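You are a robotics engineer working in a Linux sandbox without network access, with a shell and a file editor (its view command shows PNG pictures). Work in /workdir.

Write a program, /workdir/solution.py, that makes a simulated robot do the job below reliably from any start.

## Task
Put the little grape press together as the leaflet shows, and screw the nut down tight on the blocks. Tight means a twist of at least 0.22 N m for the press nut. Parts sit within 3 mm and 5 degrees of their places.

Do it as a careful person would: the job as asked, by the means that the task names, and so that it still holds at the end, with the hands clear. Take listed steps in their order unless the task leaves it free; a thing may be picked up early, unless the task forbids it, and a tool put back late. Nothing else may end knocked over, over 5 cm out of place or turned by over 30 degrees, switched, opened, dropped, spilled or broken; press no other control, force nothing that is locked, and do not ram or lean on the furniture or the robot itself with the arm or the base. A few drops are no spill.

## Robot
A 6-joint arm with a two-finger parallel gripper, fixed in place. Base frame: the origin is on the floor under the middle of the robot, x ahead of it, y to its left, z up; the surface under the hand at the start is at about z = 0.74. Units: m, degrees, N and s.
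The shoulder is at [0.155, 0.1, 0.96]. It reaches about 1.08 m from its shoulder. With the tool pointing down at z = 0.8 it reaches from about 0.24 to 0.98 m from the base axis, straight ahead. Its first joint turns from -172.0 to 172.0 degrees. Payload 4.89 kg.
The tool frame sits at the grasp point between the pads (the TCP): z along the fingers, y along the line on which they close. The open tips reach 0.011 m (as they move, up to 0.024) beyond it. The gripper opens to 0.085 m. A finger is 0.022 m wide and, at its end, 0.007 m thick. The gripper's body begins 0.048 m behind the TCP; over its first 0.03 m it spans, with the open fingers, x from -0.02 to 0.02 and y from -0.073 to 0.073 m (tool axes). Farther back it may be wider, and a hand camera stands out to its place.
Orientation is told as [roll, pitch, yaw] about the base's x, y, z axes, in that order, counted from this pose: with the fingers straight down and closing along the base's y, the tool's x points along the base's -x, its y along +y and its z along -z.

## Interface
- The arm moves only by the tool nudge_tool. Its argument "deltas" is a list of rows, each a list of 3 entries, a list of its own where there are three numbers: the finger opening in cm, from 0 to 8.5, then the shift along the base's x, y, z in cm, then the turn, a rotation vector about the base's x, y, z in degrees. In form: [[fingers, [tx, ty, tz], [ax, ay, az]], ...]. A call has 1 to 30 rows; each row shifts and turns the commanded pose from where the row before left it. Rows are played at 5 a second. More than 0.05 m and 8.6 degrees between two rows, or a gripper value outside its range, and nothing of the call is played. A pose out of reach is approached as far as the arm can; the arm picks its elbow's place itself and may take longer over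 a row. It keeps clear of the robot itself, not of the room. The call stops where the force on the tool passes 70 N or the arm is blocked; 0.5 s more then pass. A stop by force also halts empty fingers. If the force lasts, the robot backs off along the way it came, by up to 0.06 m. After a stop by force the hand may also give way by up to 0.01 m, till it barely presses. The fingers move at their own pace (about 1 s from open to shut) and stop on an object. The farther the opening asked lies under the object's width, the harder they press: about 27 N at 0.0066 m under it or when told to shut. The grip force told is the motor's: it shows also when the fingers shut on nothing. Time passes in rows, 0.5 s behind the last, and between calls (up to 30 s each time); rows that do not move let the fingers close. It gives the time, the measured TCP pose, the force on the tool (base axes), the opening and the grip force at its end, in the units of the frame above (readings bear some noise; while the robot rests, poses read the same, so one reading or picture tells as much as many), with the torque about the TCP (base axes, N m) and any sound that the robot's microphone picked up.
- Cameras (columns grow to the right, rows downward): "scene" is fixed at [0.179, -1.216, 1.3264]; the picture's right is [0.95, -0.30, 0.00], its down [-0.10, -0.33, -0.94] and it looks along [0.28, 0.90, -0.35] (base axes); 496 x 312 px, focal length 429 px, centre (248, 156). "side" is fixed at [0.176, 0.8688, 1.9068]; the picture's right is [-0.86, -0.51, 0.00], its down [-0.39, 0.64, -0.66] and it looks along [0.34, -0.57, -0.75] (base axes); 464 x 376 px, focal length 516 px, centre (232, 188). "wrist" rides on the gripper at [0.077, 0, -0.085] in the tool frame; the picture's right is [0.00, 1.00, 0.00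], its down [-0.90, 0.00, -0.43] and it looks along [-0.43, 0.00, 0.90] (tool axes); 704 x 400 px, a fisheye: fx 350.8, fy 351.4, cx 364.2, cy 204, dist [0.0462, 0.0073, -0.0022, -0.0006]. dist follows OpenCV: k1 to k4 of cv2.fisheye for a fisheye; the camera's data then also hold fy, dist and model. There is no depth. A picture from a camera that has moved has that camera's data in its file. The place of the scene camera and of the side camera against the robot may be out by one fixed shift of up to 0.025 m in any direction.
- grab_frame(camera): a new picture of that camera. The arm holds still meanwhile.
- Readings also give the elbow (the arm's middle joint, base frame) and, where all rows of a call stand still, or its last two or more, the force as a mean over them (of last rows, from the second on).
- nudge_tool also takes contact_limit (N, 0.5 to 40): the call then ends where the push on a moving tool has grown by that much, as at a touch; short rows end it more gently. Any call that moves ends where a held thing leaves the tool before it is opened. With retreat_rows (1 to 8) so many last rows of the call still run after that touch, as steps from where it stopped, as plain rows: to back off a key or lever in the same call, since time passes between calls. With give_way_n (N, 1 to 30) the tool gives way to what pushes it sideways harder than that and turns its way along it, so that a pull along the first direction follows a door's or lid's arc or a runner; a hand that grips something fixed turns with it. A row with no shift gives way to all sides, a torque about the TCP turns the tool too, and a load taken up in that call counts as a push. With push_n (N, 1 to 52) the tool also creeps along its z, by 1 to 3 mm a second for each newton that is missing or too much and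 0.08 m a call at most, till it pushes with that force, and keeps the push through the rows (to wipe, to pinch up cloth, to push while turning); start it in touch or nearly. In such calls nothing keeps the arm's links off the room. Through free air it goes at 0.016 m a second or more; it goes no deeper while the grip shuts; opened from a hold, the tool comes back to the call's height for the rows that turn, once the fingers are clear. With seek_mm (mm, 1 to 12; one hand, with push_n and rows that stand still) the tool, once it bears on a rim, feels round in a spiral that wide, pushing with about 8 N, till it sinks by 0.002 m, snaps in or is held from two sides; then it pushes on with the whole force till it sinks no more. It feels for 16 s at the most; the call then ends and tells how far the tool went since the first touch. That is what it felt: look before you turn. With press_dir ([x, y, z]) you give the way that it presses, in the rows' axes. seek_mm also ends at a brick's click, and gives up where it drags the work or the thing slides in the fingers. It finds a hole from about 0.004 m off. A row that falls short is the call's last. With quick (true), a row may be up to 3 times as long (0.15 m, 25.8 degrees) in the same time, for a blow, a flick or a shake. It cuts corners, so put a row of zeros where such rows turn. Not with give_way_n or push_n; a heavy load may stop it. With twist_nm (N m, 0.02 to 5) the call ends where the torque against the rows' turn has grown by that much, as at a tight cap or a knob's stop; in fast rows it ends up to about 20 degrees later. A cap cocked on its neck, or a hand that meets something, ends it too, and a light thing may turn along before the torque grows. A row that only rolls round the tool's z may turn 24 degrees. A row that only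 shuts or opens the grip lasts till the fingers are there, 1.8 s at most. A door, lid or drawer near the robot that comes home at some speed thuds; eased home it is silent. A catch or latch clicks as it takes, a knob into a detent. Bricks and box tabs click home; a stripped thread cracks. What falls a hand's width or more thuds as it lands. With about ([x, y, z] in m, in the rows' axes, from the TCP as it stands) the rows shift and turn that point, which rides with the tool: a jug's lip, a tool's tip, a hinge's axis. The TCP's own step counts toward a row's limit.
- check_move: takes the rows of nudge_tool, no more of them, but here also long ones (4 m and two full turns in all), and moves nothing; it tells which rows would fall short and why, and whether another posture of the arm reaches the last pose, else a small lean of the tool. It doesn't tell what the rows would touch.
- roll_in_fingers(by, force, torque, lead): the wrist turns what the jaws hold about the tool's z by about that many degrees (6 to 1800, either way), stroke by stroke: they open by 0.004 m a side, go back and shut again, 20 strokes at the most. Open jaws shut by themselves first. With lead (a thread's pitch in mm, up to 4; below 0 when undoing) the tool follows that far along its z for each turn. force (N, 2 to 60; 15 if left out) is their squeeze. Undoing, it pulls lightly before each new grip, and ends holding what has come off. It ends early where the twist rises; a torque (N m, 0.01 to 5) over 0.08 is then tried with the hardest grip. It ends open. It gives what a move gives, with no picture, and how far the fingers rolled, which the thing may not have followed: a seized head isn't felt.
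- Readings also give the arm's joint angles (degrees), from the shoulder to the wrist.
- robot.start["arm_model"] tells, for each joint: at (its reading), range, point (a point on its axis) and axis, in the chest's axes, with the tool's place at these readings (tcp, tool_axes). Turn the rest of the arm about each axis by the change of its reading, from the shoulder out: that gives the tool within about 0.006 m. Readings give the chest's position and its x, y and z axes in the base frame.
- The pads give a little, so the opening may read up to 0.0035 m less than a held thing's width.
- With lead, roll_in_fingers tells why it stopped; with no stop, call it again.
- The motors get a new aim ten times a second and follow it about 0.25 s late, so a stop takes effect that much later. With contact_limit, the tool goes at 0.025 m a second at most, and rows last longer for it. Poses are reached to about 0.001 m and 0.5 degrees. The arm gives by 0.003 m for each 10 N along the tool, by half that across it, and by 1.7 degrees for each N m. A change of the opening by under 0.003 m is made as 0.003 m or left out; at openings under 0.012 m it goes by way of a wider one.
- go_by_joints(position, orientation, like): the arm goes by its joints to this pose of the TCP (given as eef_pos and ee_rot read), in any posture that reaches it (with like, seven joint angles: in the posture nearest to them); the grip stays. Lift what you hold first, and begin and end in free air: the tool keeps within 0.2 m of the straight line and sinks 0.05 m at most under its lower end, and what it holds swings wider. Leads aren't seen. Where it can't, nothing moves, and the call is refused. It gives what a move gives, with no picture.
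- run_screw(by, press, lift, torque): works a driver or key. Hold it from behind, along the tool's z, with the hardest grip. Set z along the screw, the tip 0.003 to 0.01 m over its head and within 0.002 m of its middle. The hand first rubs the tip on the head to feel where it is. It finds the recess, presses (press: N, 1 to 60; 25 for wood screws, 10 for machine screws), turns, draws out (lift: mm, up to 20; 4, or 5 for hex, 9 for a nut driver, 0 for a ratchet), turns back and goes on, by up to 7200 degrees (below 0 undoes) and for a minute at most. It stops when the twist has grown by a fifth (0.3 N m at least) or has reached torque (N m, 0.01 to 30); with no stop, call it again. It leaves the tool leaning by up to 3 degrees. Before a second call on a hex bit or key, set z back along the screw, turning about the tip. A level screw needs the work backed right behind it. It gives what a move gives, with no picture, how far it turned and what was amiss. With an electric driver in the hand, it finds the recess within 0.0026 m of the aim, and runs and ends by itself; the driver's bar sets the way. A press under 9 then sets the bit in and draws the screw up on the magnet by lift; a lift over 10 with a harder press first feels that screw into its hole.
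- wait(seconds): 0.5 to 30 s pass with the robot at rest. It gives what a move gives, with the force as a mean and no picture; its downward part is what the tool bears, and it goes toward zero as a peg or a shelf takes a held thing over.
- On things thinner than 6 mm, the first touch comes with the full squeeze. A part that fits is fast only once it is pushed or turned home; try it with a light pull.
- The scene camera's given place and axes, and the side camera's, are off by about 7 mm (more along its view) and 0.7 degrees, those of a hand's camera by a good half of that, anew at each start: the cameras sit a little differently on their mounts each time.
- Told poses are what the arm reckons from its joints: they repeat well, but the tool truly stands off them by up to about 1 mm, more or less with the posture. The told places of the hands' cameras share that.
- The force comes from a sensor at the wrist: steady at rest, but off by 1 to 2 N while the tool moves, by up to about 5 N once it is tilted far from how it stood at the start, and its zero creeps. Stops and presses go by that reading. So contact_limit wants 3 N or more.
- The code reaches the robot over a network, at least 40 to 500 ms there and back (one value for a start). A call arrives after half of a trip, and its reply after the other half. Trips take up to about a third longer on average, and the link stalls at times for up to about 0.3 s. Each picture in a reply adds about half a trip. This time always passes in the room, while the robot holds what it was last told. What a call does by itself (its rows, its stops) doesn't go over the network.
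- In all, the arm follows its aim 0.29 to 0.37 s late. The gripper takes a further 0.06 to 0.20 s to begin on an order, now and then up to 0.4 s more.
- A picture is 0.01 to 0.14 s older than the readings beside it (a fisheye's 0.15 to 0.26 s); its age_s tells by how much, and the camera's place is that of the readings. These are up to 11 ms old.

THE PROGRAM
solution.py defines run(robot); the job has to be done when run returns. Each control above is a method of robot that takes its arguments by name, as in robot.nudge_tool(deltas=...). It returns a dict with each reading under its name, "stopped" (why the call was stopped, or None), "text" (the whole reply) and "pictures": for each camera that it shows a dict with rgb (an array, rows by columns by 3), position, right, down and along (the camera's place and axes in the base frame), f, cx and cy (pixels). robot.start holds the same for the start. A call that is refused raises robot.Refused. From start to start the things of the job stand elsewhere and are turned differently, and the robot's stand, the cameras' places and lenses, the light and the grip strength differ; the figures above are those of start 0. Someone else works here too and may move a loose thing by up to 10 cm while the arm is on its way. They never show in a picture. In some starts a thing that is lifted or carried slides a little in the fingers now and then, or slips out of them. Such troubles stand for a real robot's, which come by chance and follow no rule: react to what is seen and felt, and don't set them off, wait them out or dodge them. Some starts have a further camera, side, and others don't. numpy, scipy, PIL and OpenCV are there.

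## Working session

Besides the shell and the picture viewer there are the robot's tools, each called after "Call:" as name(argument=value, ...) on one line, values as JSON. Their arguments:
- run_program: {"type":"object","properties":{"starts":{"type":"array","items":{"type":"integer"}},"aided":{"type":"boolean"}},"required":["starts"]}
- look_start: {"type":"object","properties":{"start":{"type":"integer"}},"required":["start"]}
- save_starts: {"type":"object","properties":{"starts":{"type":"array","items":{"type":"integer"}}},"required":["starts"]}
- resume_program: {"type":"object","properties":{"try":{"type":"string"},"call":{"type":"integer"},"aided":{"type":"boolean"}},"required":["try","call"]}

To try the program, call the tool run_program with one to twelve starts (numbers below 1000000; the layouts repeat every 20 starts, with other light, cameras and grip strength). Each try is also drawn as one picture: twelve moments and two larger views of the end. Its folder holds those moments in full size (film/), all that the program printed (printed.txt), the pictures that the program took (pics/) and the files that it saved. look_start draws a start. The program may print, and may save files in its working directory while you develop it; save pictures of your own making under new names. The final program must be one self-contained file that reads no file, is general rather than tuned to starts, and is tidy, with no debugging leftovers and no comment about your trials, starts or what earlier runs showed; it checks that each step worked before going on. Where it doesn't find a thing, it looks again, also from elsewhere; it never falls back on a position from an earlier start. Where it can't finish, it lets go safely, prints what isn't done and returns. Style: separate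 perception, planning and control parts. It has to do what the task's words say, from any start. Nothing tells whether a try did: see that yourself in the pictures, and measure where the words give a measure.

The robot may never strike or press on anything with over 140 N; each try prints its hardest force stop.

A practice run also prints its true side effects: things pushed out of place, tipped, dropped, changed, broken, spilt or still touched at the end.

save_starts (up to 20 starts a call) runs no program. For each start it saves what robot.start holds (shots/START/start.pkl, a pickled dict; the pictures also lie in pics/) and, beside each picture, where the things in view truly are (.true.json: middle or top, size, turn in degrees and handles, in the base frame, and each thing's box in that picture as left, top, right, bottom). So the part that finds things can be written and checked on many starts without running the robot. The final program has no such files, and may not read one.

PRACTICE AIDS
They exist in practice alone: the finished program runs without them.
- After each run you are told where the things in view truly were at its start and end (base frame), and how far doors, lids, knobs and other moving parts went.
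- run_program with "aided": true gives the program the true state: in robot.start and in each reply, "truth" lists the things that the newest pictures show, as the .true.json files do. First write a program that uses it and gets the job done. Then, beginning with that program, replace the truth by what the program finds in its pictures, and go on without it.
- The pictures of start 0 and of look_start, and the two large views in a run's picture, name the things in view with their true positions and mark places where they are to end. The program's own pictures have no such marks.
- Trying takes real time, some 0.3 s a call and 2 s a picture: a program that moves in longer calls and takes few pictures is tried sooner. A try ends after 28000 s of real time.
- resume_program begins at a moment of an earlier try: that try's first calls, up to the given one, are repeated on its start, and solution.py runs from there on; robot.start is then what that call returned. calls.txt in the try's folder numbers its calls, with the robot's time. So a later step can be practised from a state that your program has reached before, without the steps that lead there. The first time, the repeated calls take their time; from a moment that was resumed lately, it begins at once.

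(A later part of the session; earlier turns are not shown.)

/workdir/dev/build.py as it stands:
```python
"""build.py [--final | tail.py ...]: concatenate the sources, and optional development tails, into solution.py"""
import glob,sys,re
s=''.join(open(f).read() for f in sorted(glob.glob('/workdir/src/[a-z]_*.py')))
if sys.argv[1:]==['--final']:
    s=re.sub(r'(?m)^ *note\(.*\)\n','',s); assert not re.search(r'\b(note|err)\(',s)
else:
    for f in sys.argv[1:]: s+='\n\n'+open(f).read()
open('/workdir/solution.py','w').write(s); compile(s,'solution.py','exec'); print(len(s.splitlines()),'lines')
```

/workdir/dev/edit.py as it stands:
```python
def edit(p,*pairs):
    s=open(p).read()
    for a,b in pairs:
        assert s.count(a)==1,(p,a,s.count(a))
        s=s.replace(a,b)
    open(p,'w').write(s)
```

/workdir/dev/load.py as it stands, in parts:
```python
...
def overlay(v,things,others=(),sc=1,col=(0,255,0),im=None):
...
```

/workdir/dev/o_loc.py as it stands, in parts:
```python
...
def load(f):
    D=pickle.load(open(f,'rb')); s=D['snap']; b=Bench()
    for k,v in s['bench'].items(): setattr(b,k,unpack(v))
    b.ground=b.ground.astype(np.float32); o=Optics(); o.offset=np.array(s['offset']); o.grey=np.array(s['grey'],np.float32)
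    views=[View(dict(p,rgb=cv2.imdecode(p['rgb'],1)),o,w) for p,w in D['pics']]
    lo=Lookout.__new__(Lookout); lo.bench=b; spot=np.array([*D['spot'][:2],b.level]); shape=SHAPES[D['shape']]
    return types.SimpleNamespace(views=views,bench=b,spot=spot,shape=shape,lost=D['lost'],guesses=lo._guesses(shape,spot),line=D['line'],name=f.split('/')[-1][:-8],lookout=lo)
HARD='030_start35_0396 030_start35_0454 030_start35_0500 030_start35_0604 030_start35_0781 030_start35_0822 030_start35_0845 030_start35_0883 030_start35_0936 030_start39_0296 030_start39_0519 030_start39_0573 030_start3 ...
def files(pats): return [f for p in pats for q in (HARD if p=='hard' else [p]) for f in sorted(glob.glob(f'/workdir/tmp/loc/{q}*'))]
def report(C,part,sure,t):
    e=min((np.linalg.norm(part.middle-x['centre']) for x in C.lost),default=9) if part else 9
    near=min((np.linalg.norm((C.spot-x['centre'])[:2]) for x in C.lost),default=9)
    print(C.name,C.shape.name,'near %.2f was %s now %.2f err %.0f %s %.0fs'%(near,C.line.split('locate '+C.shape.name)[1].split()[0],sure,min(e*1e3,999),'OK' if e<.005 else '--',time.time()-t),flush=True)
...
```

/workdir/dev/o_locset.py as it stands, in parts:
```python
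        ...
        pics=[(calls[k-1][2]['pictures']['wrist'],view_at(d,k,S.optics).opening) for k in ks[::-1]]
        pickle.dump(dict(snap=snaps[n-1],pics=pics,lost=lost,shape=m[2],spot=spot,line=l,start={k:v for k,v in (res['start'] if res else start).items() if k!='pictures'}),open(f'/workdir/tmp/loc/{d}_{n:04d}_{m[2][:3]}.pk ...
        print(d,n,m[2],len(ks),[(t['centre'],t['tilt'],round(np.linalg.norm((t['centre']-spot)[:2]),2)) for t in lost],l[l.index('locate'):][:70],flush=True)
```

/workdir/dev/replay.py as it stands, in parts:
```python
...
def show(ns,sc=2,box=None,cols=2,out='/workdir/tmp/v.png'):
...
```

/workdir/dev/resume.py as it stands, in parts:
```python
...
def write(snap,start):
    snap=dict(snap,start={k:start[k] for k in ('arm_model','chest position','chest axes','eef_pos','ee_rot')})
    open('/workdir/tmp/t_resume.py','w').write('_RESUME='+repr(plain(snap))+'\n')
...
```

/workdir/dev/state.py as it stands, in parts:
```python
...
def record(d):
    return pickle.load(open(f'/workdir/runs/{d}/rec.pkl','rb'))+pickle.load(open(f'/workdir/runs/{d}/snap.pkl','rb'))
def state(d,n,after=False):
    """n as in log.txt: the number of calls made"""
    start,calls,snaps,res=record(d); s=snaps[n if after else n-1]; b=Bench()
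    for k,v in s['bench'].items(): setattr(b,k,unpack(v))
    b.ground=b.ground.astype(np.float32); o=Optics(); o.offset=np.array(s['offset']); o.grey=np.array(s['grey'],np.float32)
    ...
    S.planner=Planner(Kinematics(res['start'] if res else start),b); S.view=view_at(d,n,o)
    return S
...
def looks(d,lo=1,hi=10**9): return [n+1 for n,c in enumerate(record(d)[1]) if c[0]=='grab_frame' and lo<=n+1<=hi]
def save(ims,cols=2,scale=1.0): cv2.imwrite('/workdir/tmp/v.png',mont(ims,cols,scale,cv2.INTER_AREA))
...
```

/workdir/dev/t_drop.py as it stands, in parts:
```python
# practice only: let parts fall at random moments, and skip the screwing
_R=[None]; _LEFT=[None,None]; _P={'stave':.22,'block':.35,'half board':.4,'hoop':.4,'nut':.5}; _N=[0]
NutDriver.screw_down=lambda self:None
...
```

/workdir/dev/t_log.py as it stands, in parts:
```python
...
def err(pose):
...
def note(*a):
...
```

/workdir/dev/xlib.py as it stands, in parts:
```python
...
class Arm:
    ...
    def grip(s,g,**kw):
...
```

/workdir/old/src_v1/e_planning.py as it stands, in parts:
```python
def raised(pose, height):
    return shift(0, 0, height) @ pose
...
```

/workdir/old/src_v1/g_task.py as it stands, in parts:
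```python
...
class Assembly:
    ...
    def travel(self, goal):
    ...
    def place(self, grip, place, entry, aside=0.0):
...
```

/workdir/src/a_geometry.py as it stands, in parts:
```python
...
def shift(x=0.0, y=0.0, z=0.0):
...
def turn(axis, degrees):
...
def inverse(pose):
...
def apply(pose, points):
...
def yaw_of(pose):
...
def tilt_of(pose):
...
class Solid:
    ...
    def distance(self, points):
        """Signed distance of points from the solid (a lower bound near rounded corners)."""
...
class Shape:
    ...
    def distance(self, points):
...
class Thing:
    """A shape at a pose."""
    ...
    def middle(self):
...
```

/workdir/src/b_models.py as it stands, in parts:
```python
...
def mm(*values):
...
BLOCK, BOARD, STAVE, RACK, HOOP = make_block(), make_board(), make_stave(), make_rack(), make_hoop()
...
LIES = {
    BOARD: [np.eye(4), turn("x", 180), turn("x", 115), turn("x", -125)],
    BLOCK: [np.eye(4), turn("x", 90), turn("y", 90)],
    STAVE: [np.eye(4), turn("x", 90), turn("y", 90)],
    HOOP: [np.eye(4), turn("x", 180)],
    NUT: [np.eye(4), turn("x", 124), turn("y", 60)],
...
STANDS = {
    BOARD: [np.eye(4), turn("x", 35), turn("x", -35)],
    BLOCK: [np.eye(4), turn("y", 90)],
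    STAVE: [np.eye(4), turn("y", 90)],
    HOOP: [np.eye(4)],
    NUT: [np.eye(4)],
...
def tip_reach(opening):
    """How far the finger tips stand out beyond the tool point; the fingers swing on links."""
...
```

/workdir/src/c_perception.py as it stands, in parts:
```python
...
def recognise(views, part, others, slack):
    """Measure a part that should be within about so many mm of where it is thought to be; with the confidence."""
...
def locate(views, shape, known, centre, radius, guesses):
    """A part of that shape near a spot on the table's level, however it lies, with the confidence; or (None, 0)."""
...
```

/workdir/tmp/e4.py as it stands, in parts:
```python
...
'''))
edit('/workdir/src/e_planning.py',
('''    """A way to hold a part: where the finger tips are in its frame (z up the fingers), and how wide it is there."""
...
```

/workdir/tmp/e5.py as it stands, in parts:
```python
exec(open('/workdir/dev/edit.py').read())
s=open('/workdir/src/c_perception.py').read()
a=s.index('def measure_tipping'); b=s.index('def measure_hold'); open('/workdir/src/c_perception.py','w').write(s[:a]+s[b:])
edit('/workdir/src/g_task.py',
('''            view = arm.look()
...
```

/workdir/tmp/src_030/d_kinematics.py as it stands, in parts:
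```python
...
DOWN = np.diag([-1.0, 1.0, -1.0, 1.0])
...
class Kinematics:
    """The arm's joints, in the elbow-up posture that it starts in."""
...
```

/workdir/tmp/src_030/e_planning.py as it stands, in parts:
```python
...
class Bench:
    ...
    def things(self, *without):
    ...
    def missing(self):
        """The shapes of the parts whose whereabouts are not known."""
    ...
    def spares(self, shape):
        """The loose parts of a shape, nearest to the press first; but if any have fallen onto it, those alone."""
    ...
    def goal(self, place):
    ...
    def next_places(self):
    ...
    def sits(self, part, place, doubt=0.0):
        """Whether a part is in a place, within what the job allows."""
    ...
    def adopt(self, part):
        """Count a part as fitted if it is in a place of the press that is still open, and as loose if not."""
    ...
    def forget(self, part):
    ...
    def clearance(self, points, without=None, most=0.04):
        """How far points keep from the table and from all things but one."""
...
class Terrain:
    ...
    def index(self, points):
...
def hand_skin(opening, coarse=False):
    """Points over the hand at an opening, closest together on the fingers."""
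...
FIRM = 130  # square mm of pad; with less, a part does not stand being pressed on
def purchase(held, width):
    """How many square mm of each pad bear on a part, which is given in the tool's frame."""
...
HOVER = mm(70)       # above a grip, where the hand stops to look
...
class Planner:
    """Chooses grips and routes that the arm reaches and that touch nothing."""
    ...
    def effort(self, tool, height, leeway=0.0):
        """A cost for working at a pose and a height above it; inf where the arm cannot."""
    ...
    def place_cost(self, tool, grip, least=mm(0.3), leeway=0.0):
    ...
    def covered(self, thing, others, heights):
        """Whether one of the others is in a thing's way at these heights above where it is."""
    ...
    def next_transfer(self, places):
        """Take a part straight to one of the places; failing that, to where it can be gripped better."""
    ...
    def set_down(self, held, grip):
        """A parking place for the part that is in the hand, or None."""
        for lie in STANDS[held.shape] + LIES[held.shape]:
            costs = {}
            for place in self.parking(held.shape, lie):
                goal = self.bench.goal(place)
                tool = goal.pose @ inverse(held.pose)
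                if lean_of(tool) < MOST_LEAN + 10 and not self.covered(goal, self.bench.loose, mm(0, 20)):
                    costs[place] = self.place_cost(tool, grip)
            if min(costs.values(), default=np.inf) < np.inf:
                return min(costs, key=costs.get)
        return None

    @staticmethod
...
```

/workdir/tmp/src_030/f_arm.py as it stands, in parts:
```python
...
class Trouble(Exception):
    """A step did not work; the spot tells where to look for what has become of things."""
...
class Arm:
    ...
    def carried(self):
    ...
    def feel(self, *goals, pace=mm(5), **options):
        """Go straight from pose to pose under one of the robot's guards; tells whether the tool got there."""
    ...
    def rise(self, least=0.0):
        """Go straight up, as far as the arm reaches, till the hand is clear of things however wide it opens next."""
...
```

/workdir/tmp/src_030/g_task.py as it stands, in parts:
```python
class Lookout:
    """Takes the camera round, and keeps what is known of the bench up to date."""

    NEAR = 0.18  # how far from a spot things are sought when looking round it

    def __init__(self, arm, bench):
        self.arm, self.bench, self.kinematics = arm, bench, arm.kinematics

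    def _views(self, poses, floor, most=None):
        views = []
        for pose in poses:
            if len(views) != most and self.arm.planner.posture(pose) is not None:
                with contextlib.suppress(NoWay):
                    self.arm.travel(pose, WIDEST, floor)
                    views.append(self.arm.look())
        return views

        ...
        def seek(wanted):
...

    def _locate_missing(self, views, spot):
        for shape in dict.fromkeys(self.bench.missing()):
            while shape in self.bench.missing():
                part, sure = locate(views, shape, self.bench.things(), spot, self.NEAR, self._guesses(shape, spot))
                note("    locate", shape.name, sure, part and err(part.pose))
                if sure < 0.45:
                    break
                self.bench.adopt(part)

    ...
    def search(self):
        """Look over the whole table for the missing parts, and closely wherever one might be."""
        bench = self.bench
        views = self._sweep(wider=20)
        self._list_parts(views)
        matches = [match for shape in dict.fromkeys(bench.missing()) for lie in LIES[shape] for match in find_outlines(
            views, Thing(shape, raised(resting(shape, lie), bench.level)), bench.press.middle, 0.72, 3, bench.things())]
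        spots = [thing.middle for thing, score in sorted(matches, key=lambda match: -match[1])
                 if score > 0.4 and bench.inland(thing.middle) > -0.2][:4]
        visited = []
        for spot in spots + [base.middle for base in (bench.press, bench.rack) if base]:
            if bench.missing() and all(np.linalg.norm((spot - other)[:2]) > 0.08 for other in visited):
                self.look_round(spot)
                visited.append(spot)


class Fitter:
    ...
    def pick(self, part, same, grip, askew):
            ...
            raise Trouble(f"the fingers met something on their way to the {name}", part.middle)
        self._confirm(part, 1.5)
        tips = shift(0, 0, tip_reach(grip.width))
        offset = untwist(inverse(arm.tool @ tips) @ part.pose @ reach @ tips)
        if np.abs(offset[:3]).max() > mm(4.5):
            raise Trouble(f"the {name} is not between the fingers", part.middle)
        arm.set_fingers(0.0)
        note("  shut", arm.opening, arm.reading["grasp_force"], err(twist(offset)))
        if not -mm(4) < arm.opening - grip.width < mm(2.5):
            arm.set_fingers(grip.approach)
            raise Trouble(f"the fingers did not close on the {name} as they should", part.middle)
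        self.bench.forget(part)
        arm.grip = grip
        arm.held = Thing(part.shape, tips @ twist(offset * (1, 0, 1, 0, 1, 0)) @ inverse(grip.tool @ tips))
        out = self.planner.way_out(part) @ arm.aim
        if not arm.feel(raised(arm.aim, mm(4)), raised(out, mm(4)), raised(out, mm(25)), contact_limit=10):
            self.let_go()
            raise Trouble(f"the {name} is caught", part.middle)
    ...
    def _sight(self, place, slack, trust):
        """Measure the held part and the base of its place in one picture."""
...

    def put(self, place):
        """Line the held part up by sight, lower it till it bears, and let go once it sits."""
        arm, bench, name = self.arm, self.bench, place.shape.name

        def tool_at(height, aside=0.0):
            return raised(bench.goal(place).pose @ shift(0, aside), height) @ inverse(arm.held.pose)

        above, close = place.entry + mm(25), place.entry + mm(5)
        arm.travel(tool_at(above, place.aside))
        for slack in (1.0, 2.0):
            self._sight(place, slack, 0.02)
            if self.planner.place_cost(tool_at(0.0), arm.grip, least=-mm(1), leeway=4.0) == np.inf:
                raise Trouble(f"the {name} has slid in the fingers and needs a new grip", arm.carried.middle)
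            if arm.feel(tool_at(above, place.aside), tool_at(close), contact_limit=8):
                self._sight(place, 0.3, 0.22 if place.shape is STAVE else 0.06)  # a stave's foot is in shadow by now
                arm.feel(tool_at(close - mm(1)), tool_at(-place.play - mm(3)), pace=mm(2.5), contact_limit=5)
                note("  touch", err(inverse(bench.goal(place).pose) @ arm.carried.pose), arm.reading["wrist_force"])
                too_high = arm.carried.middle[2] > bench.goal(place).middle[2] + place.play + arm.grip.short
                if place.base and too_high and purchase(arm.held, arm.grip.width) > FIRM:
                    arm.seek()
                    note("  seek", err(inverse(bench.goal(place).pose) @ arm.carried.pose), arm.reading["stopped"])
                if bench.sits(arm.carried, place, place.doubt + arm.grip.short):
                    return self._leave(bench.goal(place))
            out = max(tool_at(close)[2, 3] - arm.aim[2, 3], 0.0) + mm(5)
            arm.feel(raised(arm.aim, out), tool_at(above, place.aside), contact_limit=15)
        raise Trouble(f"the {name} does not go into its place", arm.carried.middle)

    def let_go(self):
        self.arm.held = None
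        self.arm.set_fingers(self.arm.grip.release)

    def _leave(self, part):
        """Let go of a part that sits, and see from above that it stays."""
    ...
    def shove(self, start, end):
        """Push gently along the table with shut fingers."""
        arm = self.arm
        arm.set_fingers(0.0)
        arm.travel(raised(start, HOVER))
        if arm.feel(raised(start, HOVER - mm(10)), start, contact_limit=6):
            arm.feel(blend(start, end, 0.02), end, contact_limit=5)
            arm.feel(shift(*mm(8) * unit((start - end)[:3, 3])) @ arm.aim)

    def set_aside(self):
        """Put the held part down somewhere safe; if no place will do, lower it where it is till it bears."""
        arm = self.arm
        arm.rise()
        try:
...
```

View /workdir/tmp/v.png

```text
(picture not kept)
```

```bash
cd /workdir && cat tmp/f1.txt tmp/f2.txt | wc -l; cat > tmp/q.py <<'E'
exec(open('dev/state.py').read())
d='030_start37'; S=state(d,281,True); b=bench=S.bench; self=pl=S.planner; part=b.spares(STAVE)[0]; hand=hand_skin(0.0)
C=collections.Counter(); t=time.time()
for heading,dist in ((83,.09),(53,.06),(23,.06)):
  for lean,sides in ((0,(0,)),(12,range(0,360,45)),(25,range(0,360,45)),(45,range(0,360,45))):
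    for side in sides:
      for roll in range(0,360,45):
        tool=turn('z',heading)@turn("z", side) @ turn("y", lean) @ turn("z", roll - side) @ DOWN@shift(0,0,-tip_reach(0.))
        tool = shift(*part.middle[:2], bench.level + mm(2.5) - apply(tool, hand)[:, 2].min()) @ tool
        while part.distance(apply(tool, hand)).min() < mm(7): tool = shift(*apply(turn("z", heading), (-mm(3), 0, 0))) @ tool
        room=self.room(tool,0.,mm(3)); 
        if room<=mm(3): C[heading,'room']+=1; continue
        if self.effort(tool,HOVER)==np.inf: C[heading,'reach']+=1; continue
        far=0
        for x in np.arange(.01,.16,.01):
            if bench.clearance(apply(shift(*apply(turn('z',heading),(x,0,0)))@tool,hand),part)<mm(3): break
            far=x
        print(heading,lean,side,roll,round(room*1e3),round(far*1e3))
print(C,time.time()-t)
E
python3 tmp/q.py | tail -40
```

```text
119
83 0 0 270 4 10
83 12 135 270 4 10
83 25 135 90 4 10
83 25 135 180 4 0
83 25 135 270 4 10
83 25 315 270 4 0
83 45 135 180 4 0
83 45 135 225 4 10
Counter({(53, 'room'): 200, (23, 'room'): 200, (83, 'room'): 192}) 21.70294737815857
```

```bash
cd /workdir && cat tmp/f1.txt tmp/f2.txt > tmp/f.txt; echo "OK: $(grep -c ' OK ' tmp/f.txt)"; grep ' OK ' tmp/f.txt | awk '{print $(NF-4), $1}' | sort -n | head -6; echo not OK; grep -v ' OK ' tmp/f.txt | awk '{print $1,$(NF-8),"was",$(NF-6),"now",$(NF-4),"err",$(NF-2)}' | sort -k6 -n -r | head -24; echo missed near; grep -v ' OK ' tmp/f.txt | awk '$(NF-8)<0.17 {print $1,$(NF-8),"was",$(NF-6),"now",$(NF-4),"err",$(NF-2)}'
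```

```text
OK: 88
0.63 030_start35_0834
0.66 025_start18_0251
0.67 030_start32_0376
0.67 030_start35_0883
0.67 030_start35_1034
0.67 030_start39_0519
not OK
028_start32_0285 9.00 was 0.383 now 0.85 err 999
028_start32_0346 9.00 was 0.845 now 0.84 err 999
028_start32_0325 9.00 was 0.281 now 0.84 err 999
030_start29_0524 0.07 was 0.769 now 0.78 err 5
028_start33_0365 0.02 was 0.343 now 0.57 err 173
030_start39_0665 0.34 was 0.536 now 0.52 err 187
030_start39_0836 0.34 was 0.527 now 0.51 err 187
030_start39_0781 0.34 was 0.507 now 0.51 err 186
030_start39_0558 0.34 was 0.496 now 0.50 err 186
030_start39_0723 0.34 was 0.481 now 0.49 err 186
030_start39_0890 0.34 was 0.478 now 0.48 err 186
030_start35_0655 0.23 was 0.466 now 0.45 err 254
030_start39_0613 0.34 was 0.44 now 0.44 err 192
030_start35_0706 0.25 was 0.443 now 0.44 err 250
030_start35_0757 0.23 was 0.43 now 0.41 err 250
028_start28_0262 0.34 was 0.433 now 0.41 err 873
030_start35_0569 0.23 was 0.396 now 0.40 err 254
030_start35_0465 0.23 was 0.374 now 0.38 err 253
028_start28_0467 0.34 was 0.347 now 0.37 err 862
030_start35_0947 0.23 was 0.335 now 0.34 err 222
028_start28_0415 0.34 was 0.342 now 0.34 err 865
030_start35_0096 0.01 was 0.808 now 0.00 err 999
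028_start33_0376 0.22 was 0 now 0.00 err 999
028_start33_0325 9.00 was 0.286 now 0.00 err 999
missed near
028_start30_0422 0.01 was 0 now 0.00 err 999
028_start33_0365 0.02 was 0.343 now 0.57 err 173
030_start29_0524 0.07 was 0.769 now 0.78 err 5
030_start35_0096 0.01 was 0.808 now 0.00 err 999
```

```bash
cd /workdir && grep -aE "^ *(8[0-9]|9[0-6]) " runs/030_start35/log.txt | grep -av confid | cut -c1-120 | tail -9; python3 - <<'E'
exec(open('dev/edit.py').read())
edit('src/g_task.py',
("""    NEAR = 0.18  # how far from a spot things are sought when looking round it

    def __init__(self, arm, bench):
        self.arm, self.bench, self.kinematics = arm, bench, arm.kinematics
""","""    NEAR = 0.18  # how far from a spot things are sought when looking round it

    def __init__(self, arm, bench):
        self.arm, self.bench, self.kinematics = arm, bench, arm.kinematics
        self.vain_searches = 0
"""),
("""    def _locate_missing(self, views, spot):
""","""    def _locate_missing(self, views, spot):
        \"\"\"Add the missing parts that the views show. Fainter matches are tried once searches have been in vain.\"\"\"
"""),
("                if sure < 0.45:\n                    break\n","                if sure < max(0.6 - 0.04 * self.vain_searches, 0.48):\n                    break\n"),
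("""                visited.append(spot)
""","""                visited.append(spot)
        self.vain_searches = self.vain_searches + 1 if bench.missing() else 0
"""))
E
cat > tmp/q.py <<'E'
exec(open('dev/o_loc.py').read())
C=load(files(['030_start35_0096'])[0]); b=C.bench
print([(p.shape.name,np.round(p.middle,3),round(tilt_of(p.pose))) for p in b.loose if p.shape is BOARD],C.lost[0]['centre'])
for p in [p for p in b.loose if p.shape is BOARD]: b.forget(p)
t=time.time(); report(C,*locate(C.views,C.shape,b.things(),C.spot,.18,C.guesses),t)
for name in ('030_start35_0396','030_start35_0500','030_start39_0519','030_start35_0822'):
    C=load(files([name])[0]); b=C.bench; part,sure=locate(C.views,C.shape,b.things(),C.spot,.18,C.guesses); b.adopt(part)
    pl=Planner(Kinematics(pickle.load(open(files([name])[0],'rb'))['start']),b)
    tr=pl.next_transfer(b.next_places()); print(name,sure,part in b.loose,pl.covered(part,b.things(part),mm(10,25,50)),tr and (tr.part is part,tr.place.base and tr.place.base.name,tr.askew,err(tr.grip.tips)))
# would an emptied slot be noticed?
S=state('029_start35',260,True); b=S.bench
for d,n in (('030_start37',294),('030_start39',558),('026_start23',345)):
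    C=load(files([f'{d}_{n:04d}'])[0]); b=C.bench; g=b.goal(b.next_places()[0]); print(d,'empty slot',recognise(C.views,g,b.things(),2.0)[1])
E
python3 tmp/q.py
```

```text
 80   hold 0.726 [-0.7 0.1 1.4 | 0.0 -0.3 0.1]
 81   touch [-0.3 -0.7 -0.2 | -0.1 0.3 -0.1] [0.3, 0.7, 0.0]
 84   left 0.155 [-0.1 0.6 -1.5 | 1.1 0.4 0.8]
 84 TROUBLE the half board may not have stayed in its place [0.596, -0.302, 0.768]
 96     check block 0.823 [-0.1 0.0 0.2 | 0.0 0.0 0.1]
 96     check block 0.834 [0.0 -0.0 0.2 | 0.0 0.0 -0.1]
 96     check half board 0.284 [0.5 -1.3 -6.5 | 0.1 1.1 0.1]
 96     locate half board 0.808 [612.5 -291.4 739.0 | -0.0 0.0 120.6]
 96 plan half board press 0 [-26.0 28.0 24.0 | -23.5 -0.0 178.5] [0.0 0.0 45.0 | 0.0 0.0 180.0]
[('half board', array([ 0.596, -0.302,  0.768]), 35)] [0.586, -0.307, 0.758]
030_start35_0096 half board near 0.01 was 0.808 now 0.81 err 1 OK 28s
030_start35_0396 0.732620320855615 True False (True, 'rack', 0, '[-0.0 -0.5 83.1 | -11.8 -11.8 -89.4]')
030_start35_0500 0.6816037735849056 True False (True, 'rack', 0, '[0.0 4.2 89.2 | -35.2 -35.2 -84.9]')
030_start39_0519 0.6741071428571429 True False (True, 'rack', 0, '[0.0 1.4 53.6 | 35.2 35.2 -84.9]')
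030_start35_0822 0.7818181818181819 True False (False, 'press', 0, '[-1.0 0.0 80.0 | 0.0 0.0 0.0]')
030_start37 empty slot 0.0346702730775357
030_start39 empty slot 0.0
026_start23 empty slot 0.07952125190378545
```

```bash
cd /workdir && grep -aE "^ *(48[0-9]|49[0-9]|50[0-7]) " runs/030_start39/log.txt | grep -av confid | cut -c1-130; cat > tmp/q.py <<'E'
exec(open('dev/state.py').read())
d='030_start39'; ks=looks(d,481,492); ims=[]
for k in ks[:2]:
    S=state(d,k,True); v=S.view; part=Thing(STAVE,v.tool@S.held.pose)
    T=[t for t in record(d)[1][k-1][2]['truth'] if t['name']=='oak stave' and np.linalg.norm(t['centre']-part.middle)<.03]
    print(k,np.round(part.middle,4),tilt_of(part.pose),yaw_of(part.pose),T)
    ims.append(overlay(v,[part,S.bench.rack],S.bench.things(),2)[100:800,200:1100])
save(ims,2,.75)
E
rm -f tmp/v.png; python3 tmp/q.py
```

```text
480   shut 0.0359 22.9 [0.2 0.9 -2.3 | 0.5 -1.4 -1.2]
484   hold 0.597 [1.1 -0.0 -1.7 | 0.0 -2.1 0.0]
484     base 0.967 [-0.1 -0.2 0.2 | 0.0 0.0 0.0] off [0.2 0.2 41.3 | -0.6 0.0 -0.1]
486   hold 0.493 [1.2 -0.0 -1.8 | -0.0 -2.0 0.0]
486     base 0.993 [0.2 0.4 0.0 | 0.0 0.0 0.0] off [-0.1 0.1 23.1 | 0.2 -0.1 -0.1]
487   touch [0.3 -0.4 18.0 | -0.1 -0.1 -0.1] [0.8, 0.1, -2.9]
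489   hold 0.552 [1.3 -0.0 -2.0 | -0.0 -2.0 0.0]
489     base 0.993 [-0.1 -0.3 -0.2 | 0.0 0.0 0.1] off [0.5 0.8 42.6 | 0.0 -0.2 0.3]
491   hold 0.537 [1.2 -0.0 -1.9 | -0.0 -2.0 0.1]
491     base 0.993 [0.0 0.4 0.1 | 0.0 0.0 -0.0] off [0.3 0.5 21.7 | -0.0 -0.1 0.3]
492   touch [0.1 -0.0 18.0 | -0.1 -0.1 0.3] [0.8, 0.0, -2.3]
493 TROUBLE the stave does not go into its place [0.747, 0.28, 0.84]
496   hold 0.567 [1.4 -0.0 -2.1 | -0.0 -1.9 0.1]
496     base 0.996 [0.1 -0.4 -0.0 | 0.0 0.0 0.1] off [0.1 1.4 42.3 | 0.5 0.2 -0.3]
498   hold 0.597 [1.3 -0.0 -2.0 | -0.0 -2.0 0.1]
498     base 0.978 [0.1 0.3 -0.2 | 0.0 0.0 -0.1] off [-0.2 0.1 22.9 | -0.3 0.3 0.4]
499   touch [-0.1 -0.5 18.1 | -0.1 -0.0 -0.0] [0.8, 0.0, -2.6]
501   hold 0.627 [1.5 -0.0 -2.2 | -0.0 -2.0 0.1]
501     base 0.974 [0.3 -0.2 -0.0 | 0.0 0.0 0.1] off [0.1 1.1 42.4 | 0.0 -0.0 -0.1]
503   hold 0.701 [1.5 -0.1 -2.2 | -0.0 -2.0 0.1]
503     base 0.991 [-0.1 0.1 0.1 | 0.0 0.0 0.0] off [0.8 0.2 21.8 | 0.0 -0.1 -0.1]
504   touch [-0.2 0.2 17.7 | -0.1 -0.0 -0.1] [0.3, 0.1, -2.4]
507 TROUBLE the stave does not go into its place [0.747, 0.281, 0.84]
484 [0.7467 0.2802 0.8382] 0.608682597026356 100.89936723083639 [{'name': 'oak stave', 'centre': [0.746, 0.28, 0.84], 'size': [0.036, 0.01, 0.1], 'yaw': 100.0, 'tilt': 2, 'foot_top_z': [0.789, 0.89]}]
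486 [0.747 0.28  0.82 ] 0.1759089701419363 100.87614939706275 [{'name': 'oak stave', 'centre': [0.747, 0.28, 0.821], 'size': [0.036, 0.01, 0.1], 'yaw': 100.0, 'tilt': 3, 'foot_top_z': [0.771, 0.872]}]
```

View /workdir/tmp/v.png

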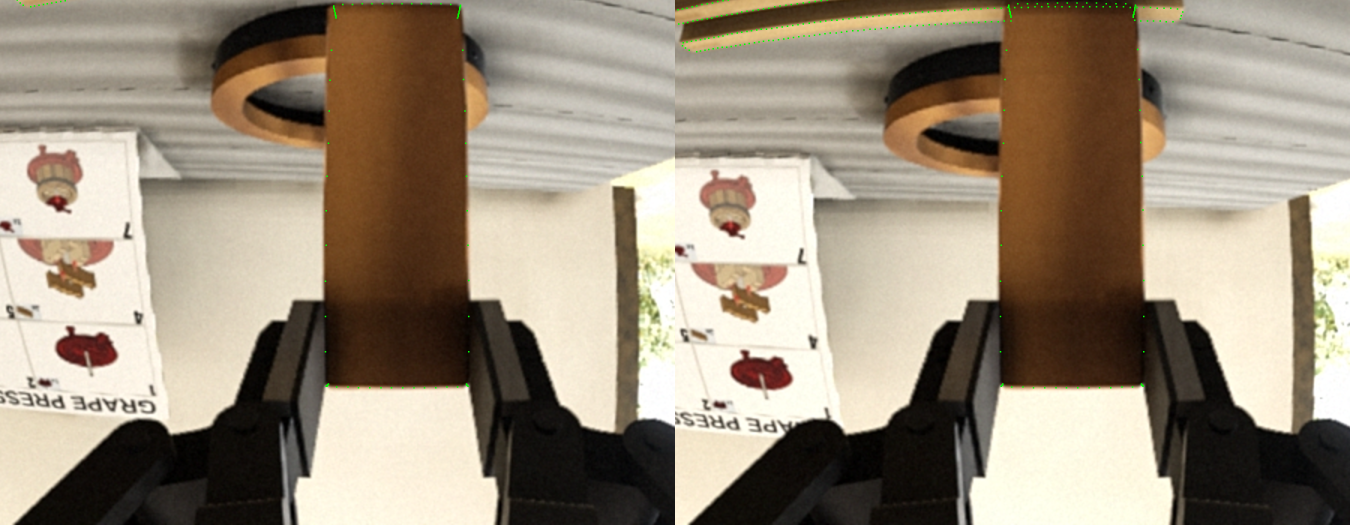

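```bash
cd /workdir && python3 - <<'E'
exec(open('dev/edit.py').read())
s=open('src/g_task.py').read()
a=s.index('    def put(self, place):'); b=s.index('    def let_go(self):')
s=s[:a]+'''    def _tool_at(self, place, height, aside=0.0):
        return raised(self.bench.goal(place).pose @ shift(0, aside), height) @ inverse(self.arm.held.pose)

    def _lower(self, place):
        """Lower the held part till it bears; tells whether it sits.

        On a rim it feels for the way in: by sliding where it is held firmly, and by dabbing to either side where not.
        """
        arm, goal, firm = self.arm, self.bench.goal(place), purchase(self.arm.held, self.arm.grip.width) > FIRM
        for aside in mm(0, 2, -2, 4, -4):
            over, under = (self._tool_at(place, height, aside) for height in (place.entry + mm(4), -place.play - mm(3)))
            arm.feel(over, under, pace=mm(2.5), contact_limit=5)
            note("  touch", err(inverse(goal.pose) @ arm.carried.pose), arm.reading["wrist_force"])
            on_rim = place.base and arm.carried.middle[2] > goal.middle[2] + place.play + arm.grip.short
            if on_rim and firm:
                arm.seek()
                note("  seek", err(inverse(goal.pose) @ arm.carried.pose), arm.reading["stopped"])
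            if self.bench.sits(arm.carried, place, place.doubt + arm.grip.short):
                return True
            if firm or not on_rim or not arm.feel(over, contact_limit=10):
                break
        return False

    def put(self, place):
        """Line the held part up by sight, lower it, and let go once it sits."""
        arm, name, tool_at = self.arm, place.shape.name, functools.partial(self._tool_at, place)
        above, close = place.entry + mm(25), place.entry + mm(5)
        arm.travel(tool_at(above, place.aside))
        for slack in (1.0, 2.0):
            self._sight(place, slack, 0.02)
            if self.planner.place_cost(tool_at(0.0), arm.grip, least=-mm(1), leeway=4.0) == np.inf:
                raise Trouble(f"the {name} has slid in the fingers and needs a new grip", arm.carried.middle)
            if arm.feel(tool_at(above, place.aside), tool_at(close), contact_limit=8):
                self._sight(place, 0.3, 0.22 if place.shape is STAVE else 0.06)  # a stave's foot is in shadow by now
                if self._lower(place):
                    return self._leave(self.bench.goal(place))
            out = max(tool_at(close)[2, 3] - arm.aim[2, 3], 0.0) + mm(5)
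            arm.feel(raised(arm.aim, out), tool_at(above, place.aside), contact_limit=15)
        raise Trouble(f"the {name} does not go into its place", arm.carried.middle)

'''+s[b:]
open('src/g_task.py','w').write(s)
edit('src/g_task.py',
("""        arm = self.arm
        arm.rise()
        try:
            if place := self.planner.set_down(arm.held, arm.grip):
                self.put(place)
        finally:
            if arm.held:
                arm.feel(raised(arm.aim, self.bench.level - arm.carried.middle[2]), contact_limit=5)
                self.let_go()
""","""        arm = self.arm
        for place in self.planner.set_down(arm.held, arm.grip):
            try:
                arm.rise()
                return self.put(place)
            except Trouble:
                if not arm.held:
                    raise
        arm.feel(raised(arm.aim, self.bench.level - arm.carried.middle[2]), contact_limit=5)
        self.let_go()
"""))
edit('src/e_planning.py',
('''        """A parking place for the part that is in the hand, or None."""
        for lie in STANDS[held.shape] + LIES[held.shape]:
''','''        """Parking places for the part that is in the hand: the best one for each way that it can be laid."""
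        for lie in STANDS[held.shape] + LIES[held.shape][1:]:
'''),
("""                return min(costs, key=costs.get)
        return None
""","""                yield min(costs, key=costs.get)
"""))
E
grep -aE "FORCED|TROUBLE|plan|shove|locate|shut|touch|seek|confirm|check block" runs/030_start29/log.txt | sed -n '/FORCED block/,$p' | cut -c1-130 | head -52; grep -aE -B4 "did not get" runs/030_start29/log.txt | cut -c1-250
```

```text
171 FORCED block 1 10 8
172 TROUBLE the block slipped out of the fingers [0.548, 0.632, 0.857]
184     locate block 0.847 [500.4 666.0 802.3 | 53.6 27.5 47.1]
184 plan block None 26 [-0.5 0.9 19.0 | -87.8 -23.5 23.5] [537.5 352.2 781.8 | 46.7 80.9 -46.7]
186   confirm block 0.865 [0.4 -0.2 -0.2 | -0.0 -0.2 0.1]
188   confirm block 0.788 [0.2 0.4 0.2 | -0.1 0.1 0.0]
189   shut 0.0425 24.4 [-1.1 -0.1 -0.3 | 0.2 -0.1 0.0]
190 TROUBLE the fingers did not close on the block as they should [0.514, 0.657, 0.812]
202     check block 0.824 [1.0 -0.7 -0.4 | -0.7 -0.7 -0.1]
202 plan block None 26 [-0.5 -0.9 19.0 | 87.8 -23.5 -23.5] [556.6 319.2 781.9 | -90.7 52.4 90.7]
204   confirm block 0.865 [-0.1 -0.2 -0.2 | -0.3 0.0 -0.1]
206   confirm block 0.784 [0.5 -0.1 0.2 | -0.1 -0.0 -0.1]
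207   shut 0.0425 24.2 [-0.4 0.1 0.4 | 0.2 0.0 -0.2]
208 TROUBLE the fingers did not close on the block as they should [0.514, 0.658, 0.812]
220     check block 0.861 [-0.0 0.7 0.1 | 2.0 0.4 0.1]
220 plan block None 26 [13.5 0.9 19.0 | -87.8 -23.5 23.5] [537.5 352.2 781.8 | 46.7 80.9 -46.7]
222   confirm block 0.927 [0.2 -0.4 0.2 | -0.4 -0.0 -0.0]
224   confirm block 0.79 [0.4 0.3 -0.1 | -0.2 -0.1 0.1]
225   shut 0.0421 24.3 [-0.8 0.0 -0.9 | 0.3 -0.1 -0.3]
226 TROUBLE the fingers did not close on the block as they should [0.515, 0.658, 0.812]
238     check block 0.804 [-0.1 0.1 -0.1 | 1.8 -0.2 0.1]
238 plan block None 26 [13.5 -0.9 19.0 | 87.8 -23.5 -23.5] [556.6 319.3 781.6 | -90.7 52.4 90.7]
240   confirm block 0.898 [-0.2 -0.2 -0.4 | -0.0 -0.1 0.1]
242   confirm block 0.769 [0.6 -0.1 0.1 | -0.0 -0.0 -0.1]
243   shut 0.0421 24.4 [-0.4 0.2 -0.1 | 0.1 0.1 -0.1]
244 TROUBLE the fingers did not close on the block as they should [0.515, 0.658, 0.812]
256     check block 0.825 [-0.3 -0.5 0.3 | -2.1 0.0 0.2]
256 plan block None -26 [-0.5 0.9 19.0 | 29.6 -110.4 -110.4] [637.7 279.3 781.7 | -46.7 80.9 46.7]
259   confirm block 0.833 [-0.1 0.8 0.2 | -0.4 -0.0 0.0]
261   confirm block 0.783 [-0.1 -0.5 0.0 | -0.2 0.0 0.1]
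262   shut 0.0425 24.3 [-0.6 0.7 -0.1 | -0.4 -0.1 -0.1]
263 TROUBLE the fingers did not close on the block as they should [0.514, 0.658, 0.812]
276     check block 0.842 [0.5 -0.1 -0.1 | 0.4 -0.3 -0.0]
276 plan block None 26 [-14.5 0.9 19.0 | -87.8 -23.5 23.5] [537.6 352.2 781.8 | 46.7 80.9 -46.7]
278   confirm block 0.852 [0.3 -0.1 0.2 | -0.1 0.1 -0.1]
280   confirm block 0.777 [0.4 0.1 -0.1 | -0.3 0.0 0.0]
281   shut 0.0403 23.1 [-1.1 0.2 -0.1 | 0.1 -0.1 0.1]
284 TROUBLE the block cannot be made out between the fingers [0.512, 0.659, 0.833]
289 TROUBLE the block slipped out of the fingers [0.546, 0.337, 0.788]
301     locate block 0.823 [509.8 357.6 747.5 | 16.1 -119.0 -119.0]
301     check block 0.847 [-0.3 1.8 -0.0 | 0.0 0.0 3.3]
301 plan block press 0 [20.0 0.0 16.0 | 23.5 0.0 178.5] [-28.0 0.0 75.0 | 0.0 0.0 90.0]
303   confirm block 0.879 [0.3 -0.1 0.1 | 0.0 0.0 -0.1]
305   confirm block 0.869 [-0.9 0.0 -0.0 | 0.0 0.0 0.2]
306   shut 0.018 25.1 [-0.8 -0.2 0.7 | 0.1 -0.1 -0.0]
312   touch [0.3 -0.6 2.9 | 0.2 -0.2 -0.0] [0.2, -0.6, 0.5]
313   seek [-2.2 -0.7 -0.8 | 0.1 0.9 -0.5] None
316 plan block press 0 [-20.0 0.0 16.0 | 0.0 -15.0 0.0] [28.0 -0.0 75.0 | -0.0 -0.0 -90.0]
318   confirm block 0.892 [0.5 1.9 0.1 | 0.0 0.0 -4.0]
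320   confirm block 0.781 [0.3 -0.2 0.4 | 0.0 0.0 0.1]
321   shut 0.018 24.8 [-1.0 0.2 -1.2 | 0.1 -0.1 -0.2]
327   touch [0.4 -0.2 0.5 | -0.3 -0.0 -0.2] [-0.6, -0.4, 0.5]
 39   confirm half board 0.732 [-0.0 0.1 -0.1 | 0.0 0.0 0.1]
 40   shut 0.018 25.2 [-0.1 -0.5 0.1 | 0.0 0.1 -0.4]
 41 FORCED half board 15 28 None
 42 TROUBLE the half board slipped out of the fingers [0.684, 0.64, 0.838]
 44 TROUBLE the arm did not get where it was sent [0.664, 0.656, 0.933]
```

```bash
cd /workdir && grep -aE "locate (hoop|nut)" runs/0[23]*/log.txt | awk '{print $1,$2,$4,$5,$6}' | sed 's/runs.//;s/.log.txt://' | awk '$4>0.3 || $3>0.3' | head -30; python3 - <<'E'
exec(open('dev/edit.py').read())
edit('src/g_task.py',
("        if not -mm(4) < arm.opening - grip.width < mm(2.5):\n","        if not -mm(4) < arm.opening - grip.width < mm(2.5 + abs(askew) / 5):  # it may tip only once it is lifted\n"))
E
awk 'length>120 && !/note\(/ {print FILENAME": "FNR": "length}' src/*.py
```

```text
023_start12347 locate 0.888 [328.2 752.1
023_start14287 locate 0.874 [769.9 -194.9
023_start14309 locate 0.9 [648.9 -225.6
027_start23125 locate 0.915 [772.2 239.0
028_start30382 locate 0 None 
028_start30382 locate 0 None 
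028_start31412 locate 0.885 [831.0 -215.7
028_start33325 locate 0 None 
028_start33325 locate 0 None 
028_start33365 locate 0 None 
028_start33365 locate 0 None 
028_start33376 locate 0 None 
028_start33417 locate 0 None 
028_start33428 locate 0 None 
028_start33469 locate 0 None 
028_start33480 locate 0 None 
028_start33521 locate 0 None 
028_start33532 locate 0 None 
028_start33573 locate 0 None 
028_start33584 locate 0 None 
028_start33625 locate 0 None 
028_start33636 locate 0 None 
028_start33677 locate 0 None 
028_start33688 locate 0 None 
028_start33729 locate 0 None 
028_start33740 locate 0 None 
028_start33781 locate 0 None 
028_start33792 locate 0 None 
028_start33833 locate 0 None 
028_start33844 locate 0 None 
```

```bash
cd /workdir && grep -ahE "locate (hoop|nut) 0\.[0-9]" runs/0[23]*/log.txt | awk '{printf "%s %s; ",$3,$4}'; echo; sed -i "s/_P={'stave':.22,'block':.35,'half board':.4,'hoop':.4,'nut':.5}/_P={'stave':.3,'block':.15,'half board':.2,'hoop':.5,'nut':.4}/" dev/t_drop.py; python3 dev/build.py dev/t_log.py dev/t_drop.py; rm -rf runs/00*/pics runs/01*/pics
```

```text
hoop 0.888; hoop 0.874; hoop 0.9; hoop 0.915; nut 0.885; nut 0.821; nut 0.89; 
2429 lines
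```

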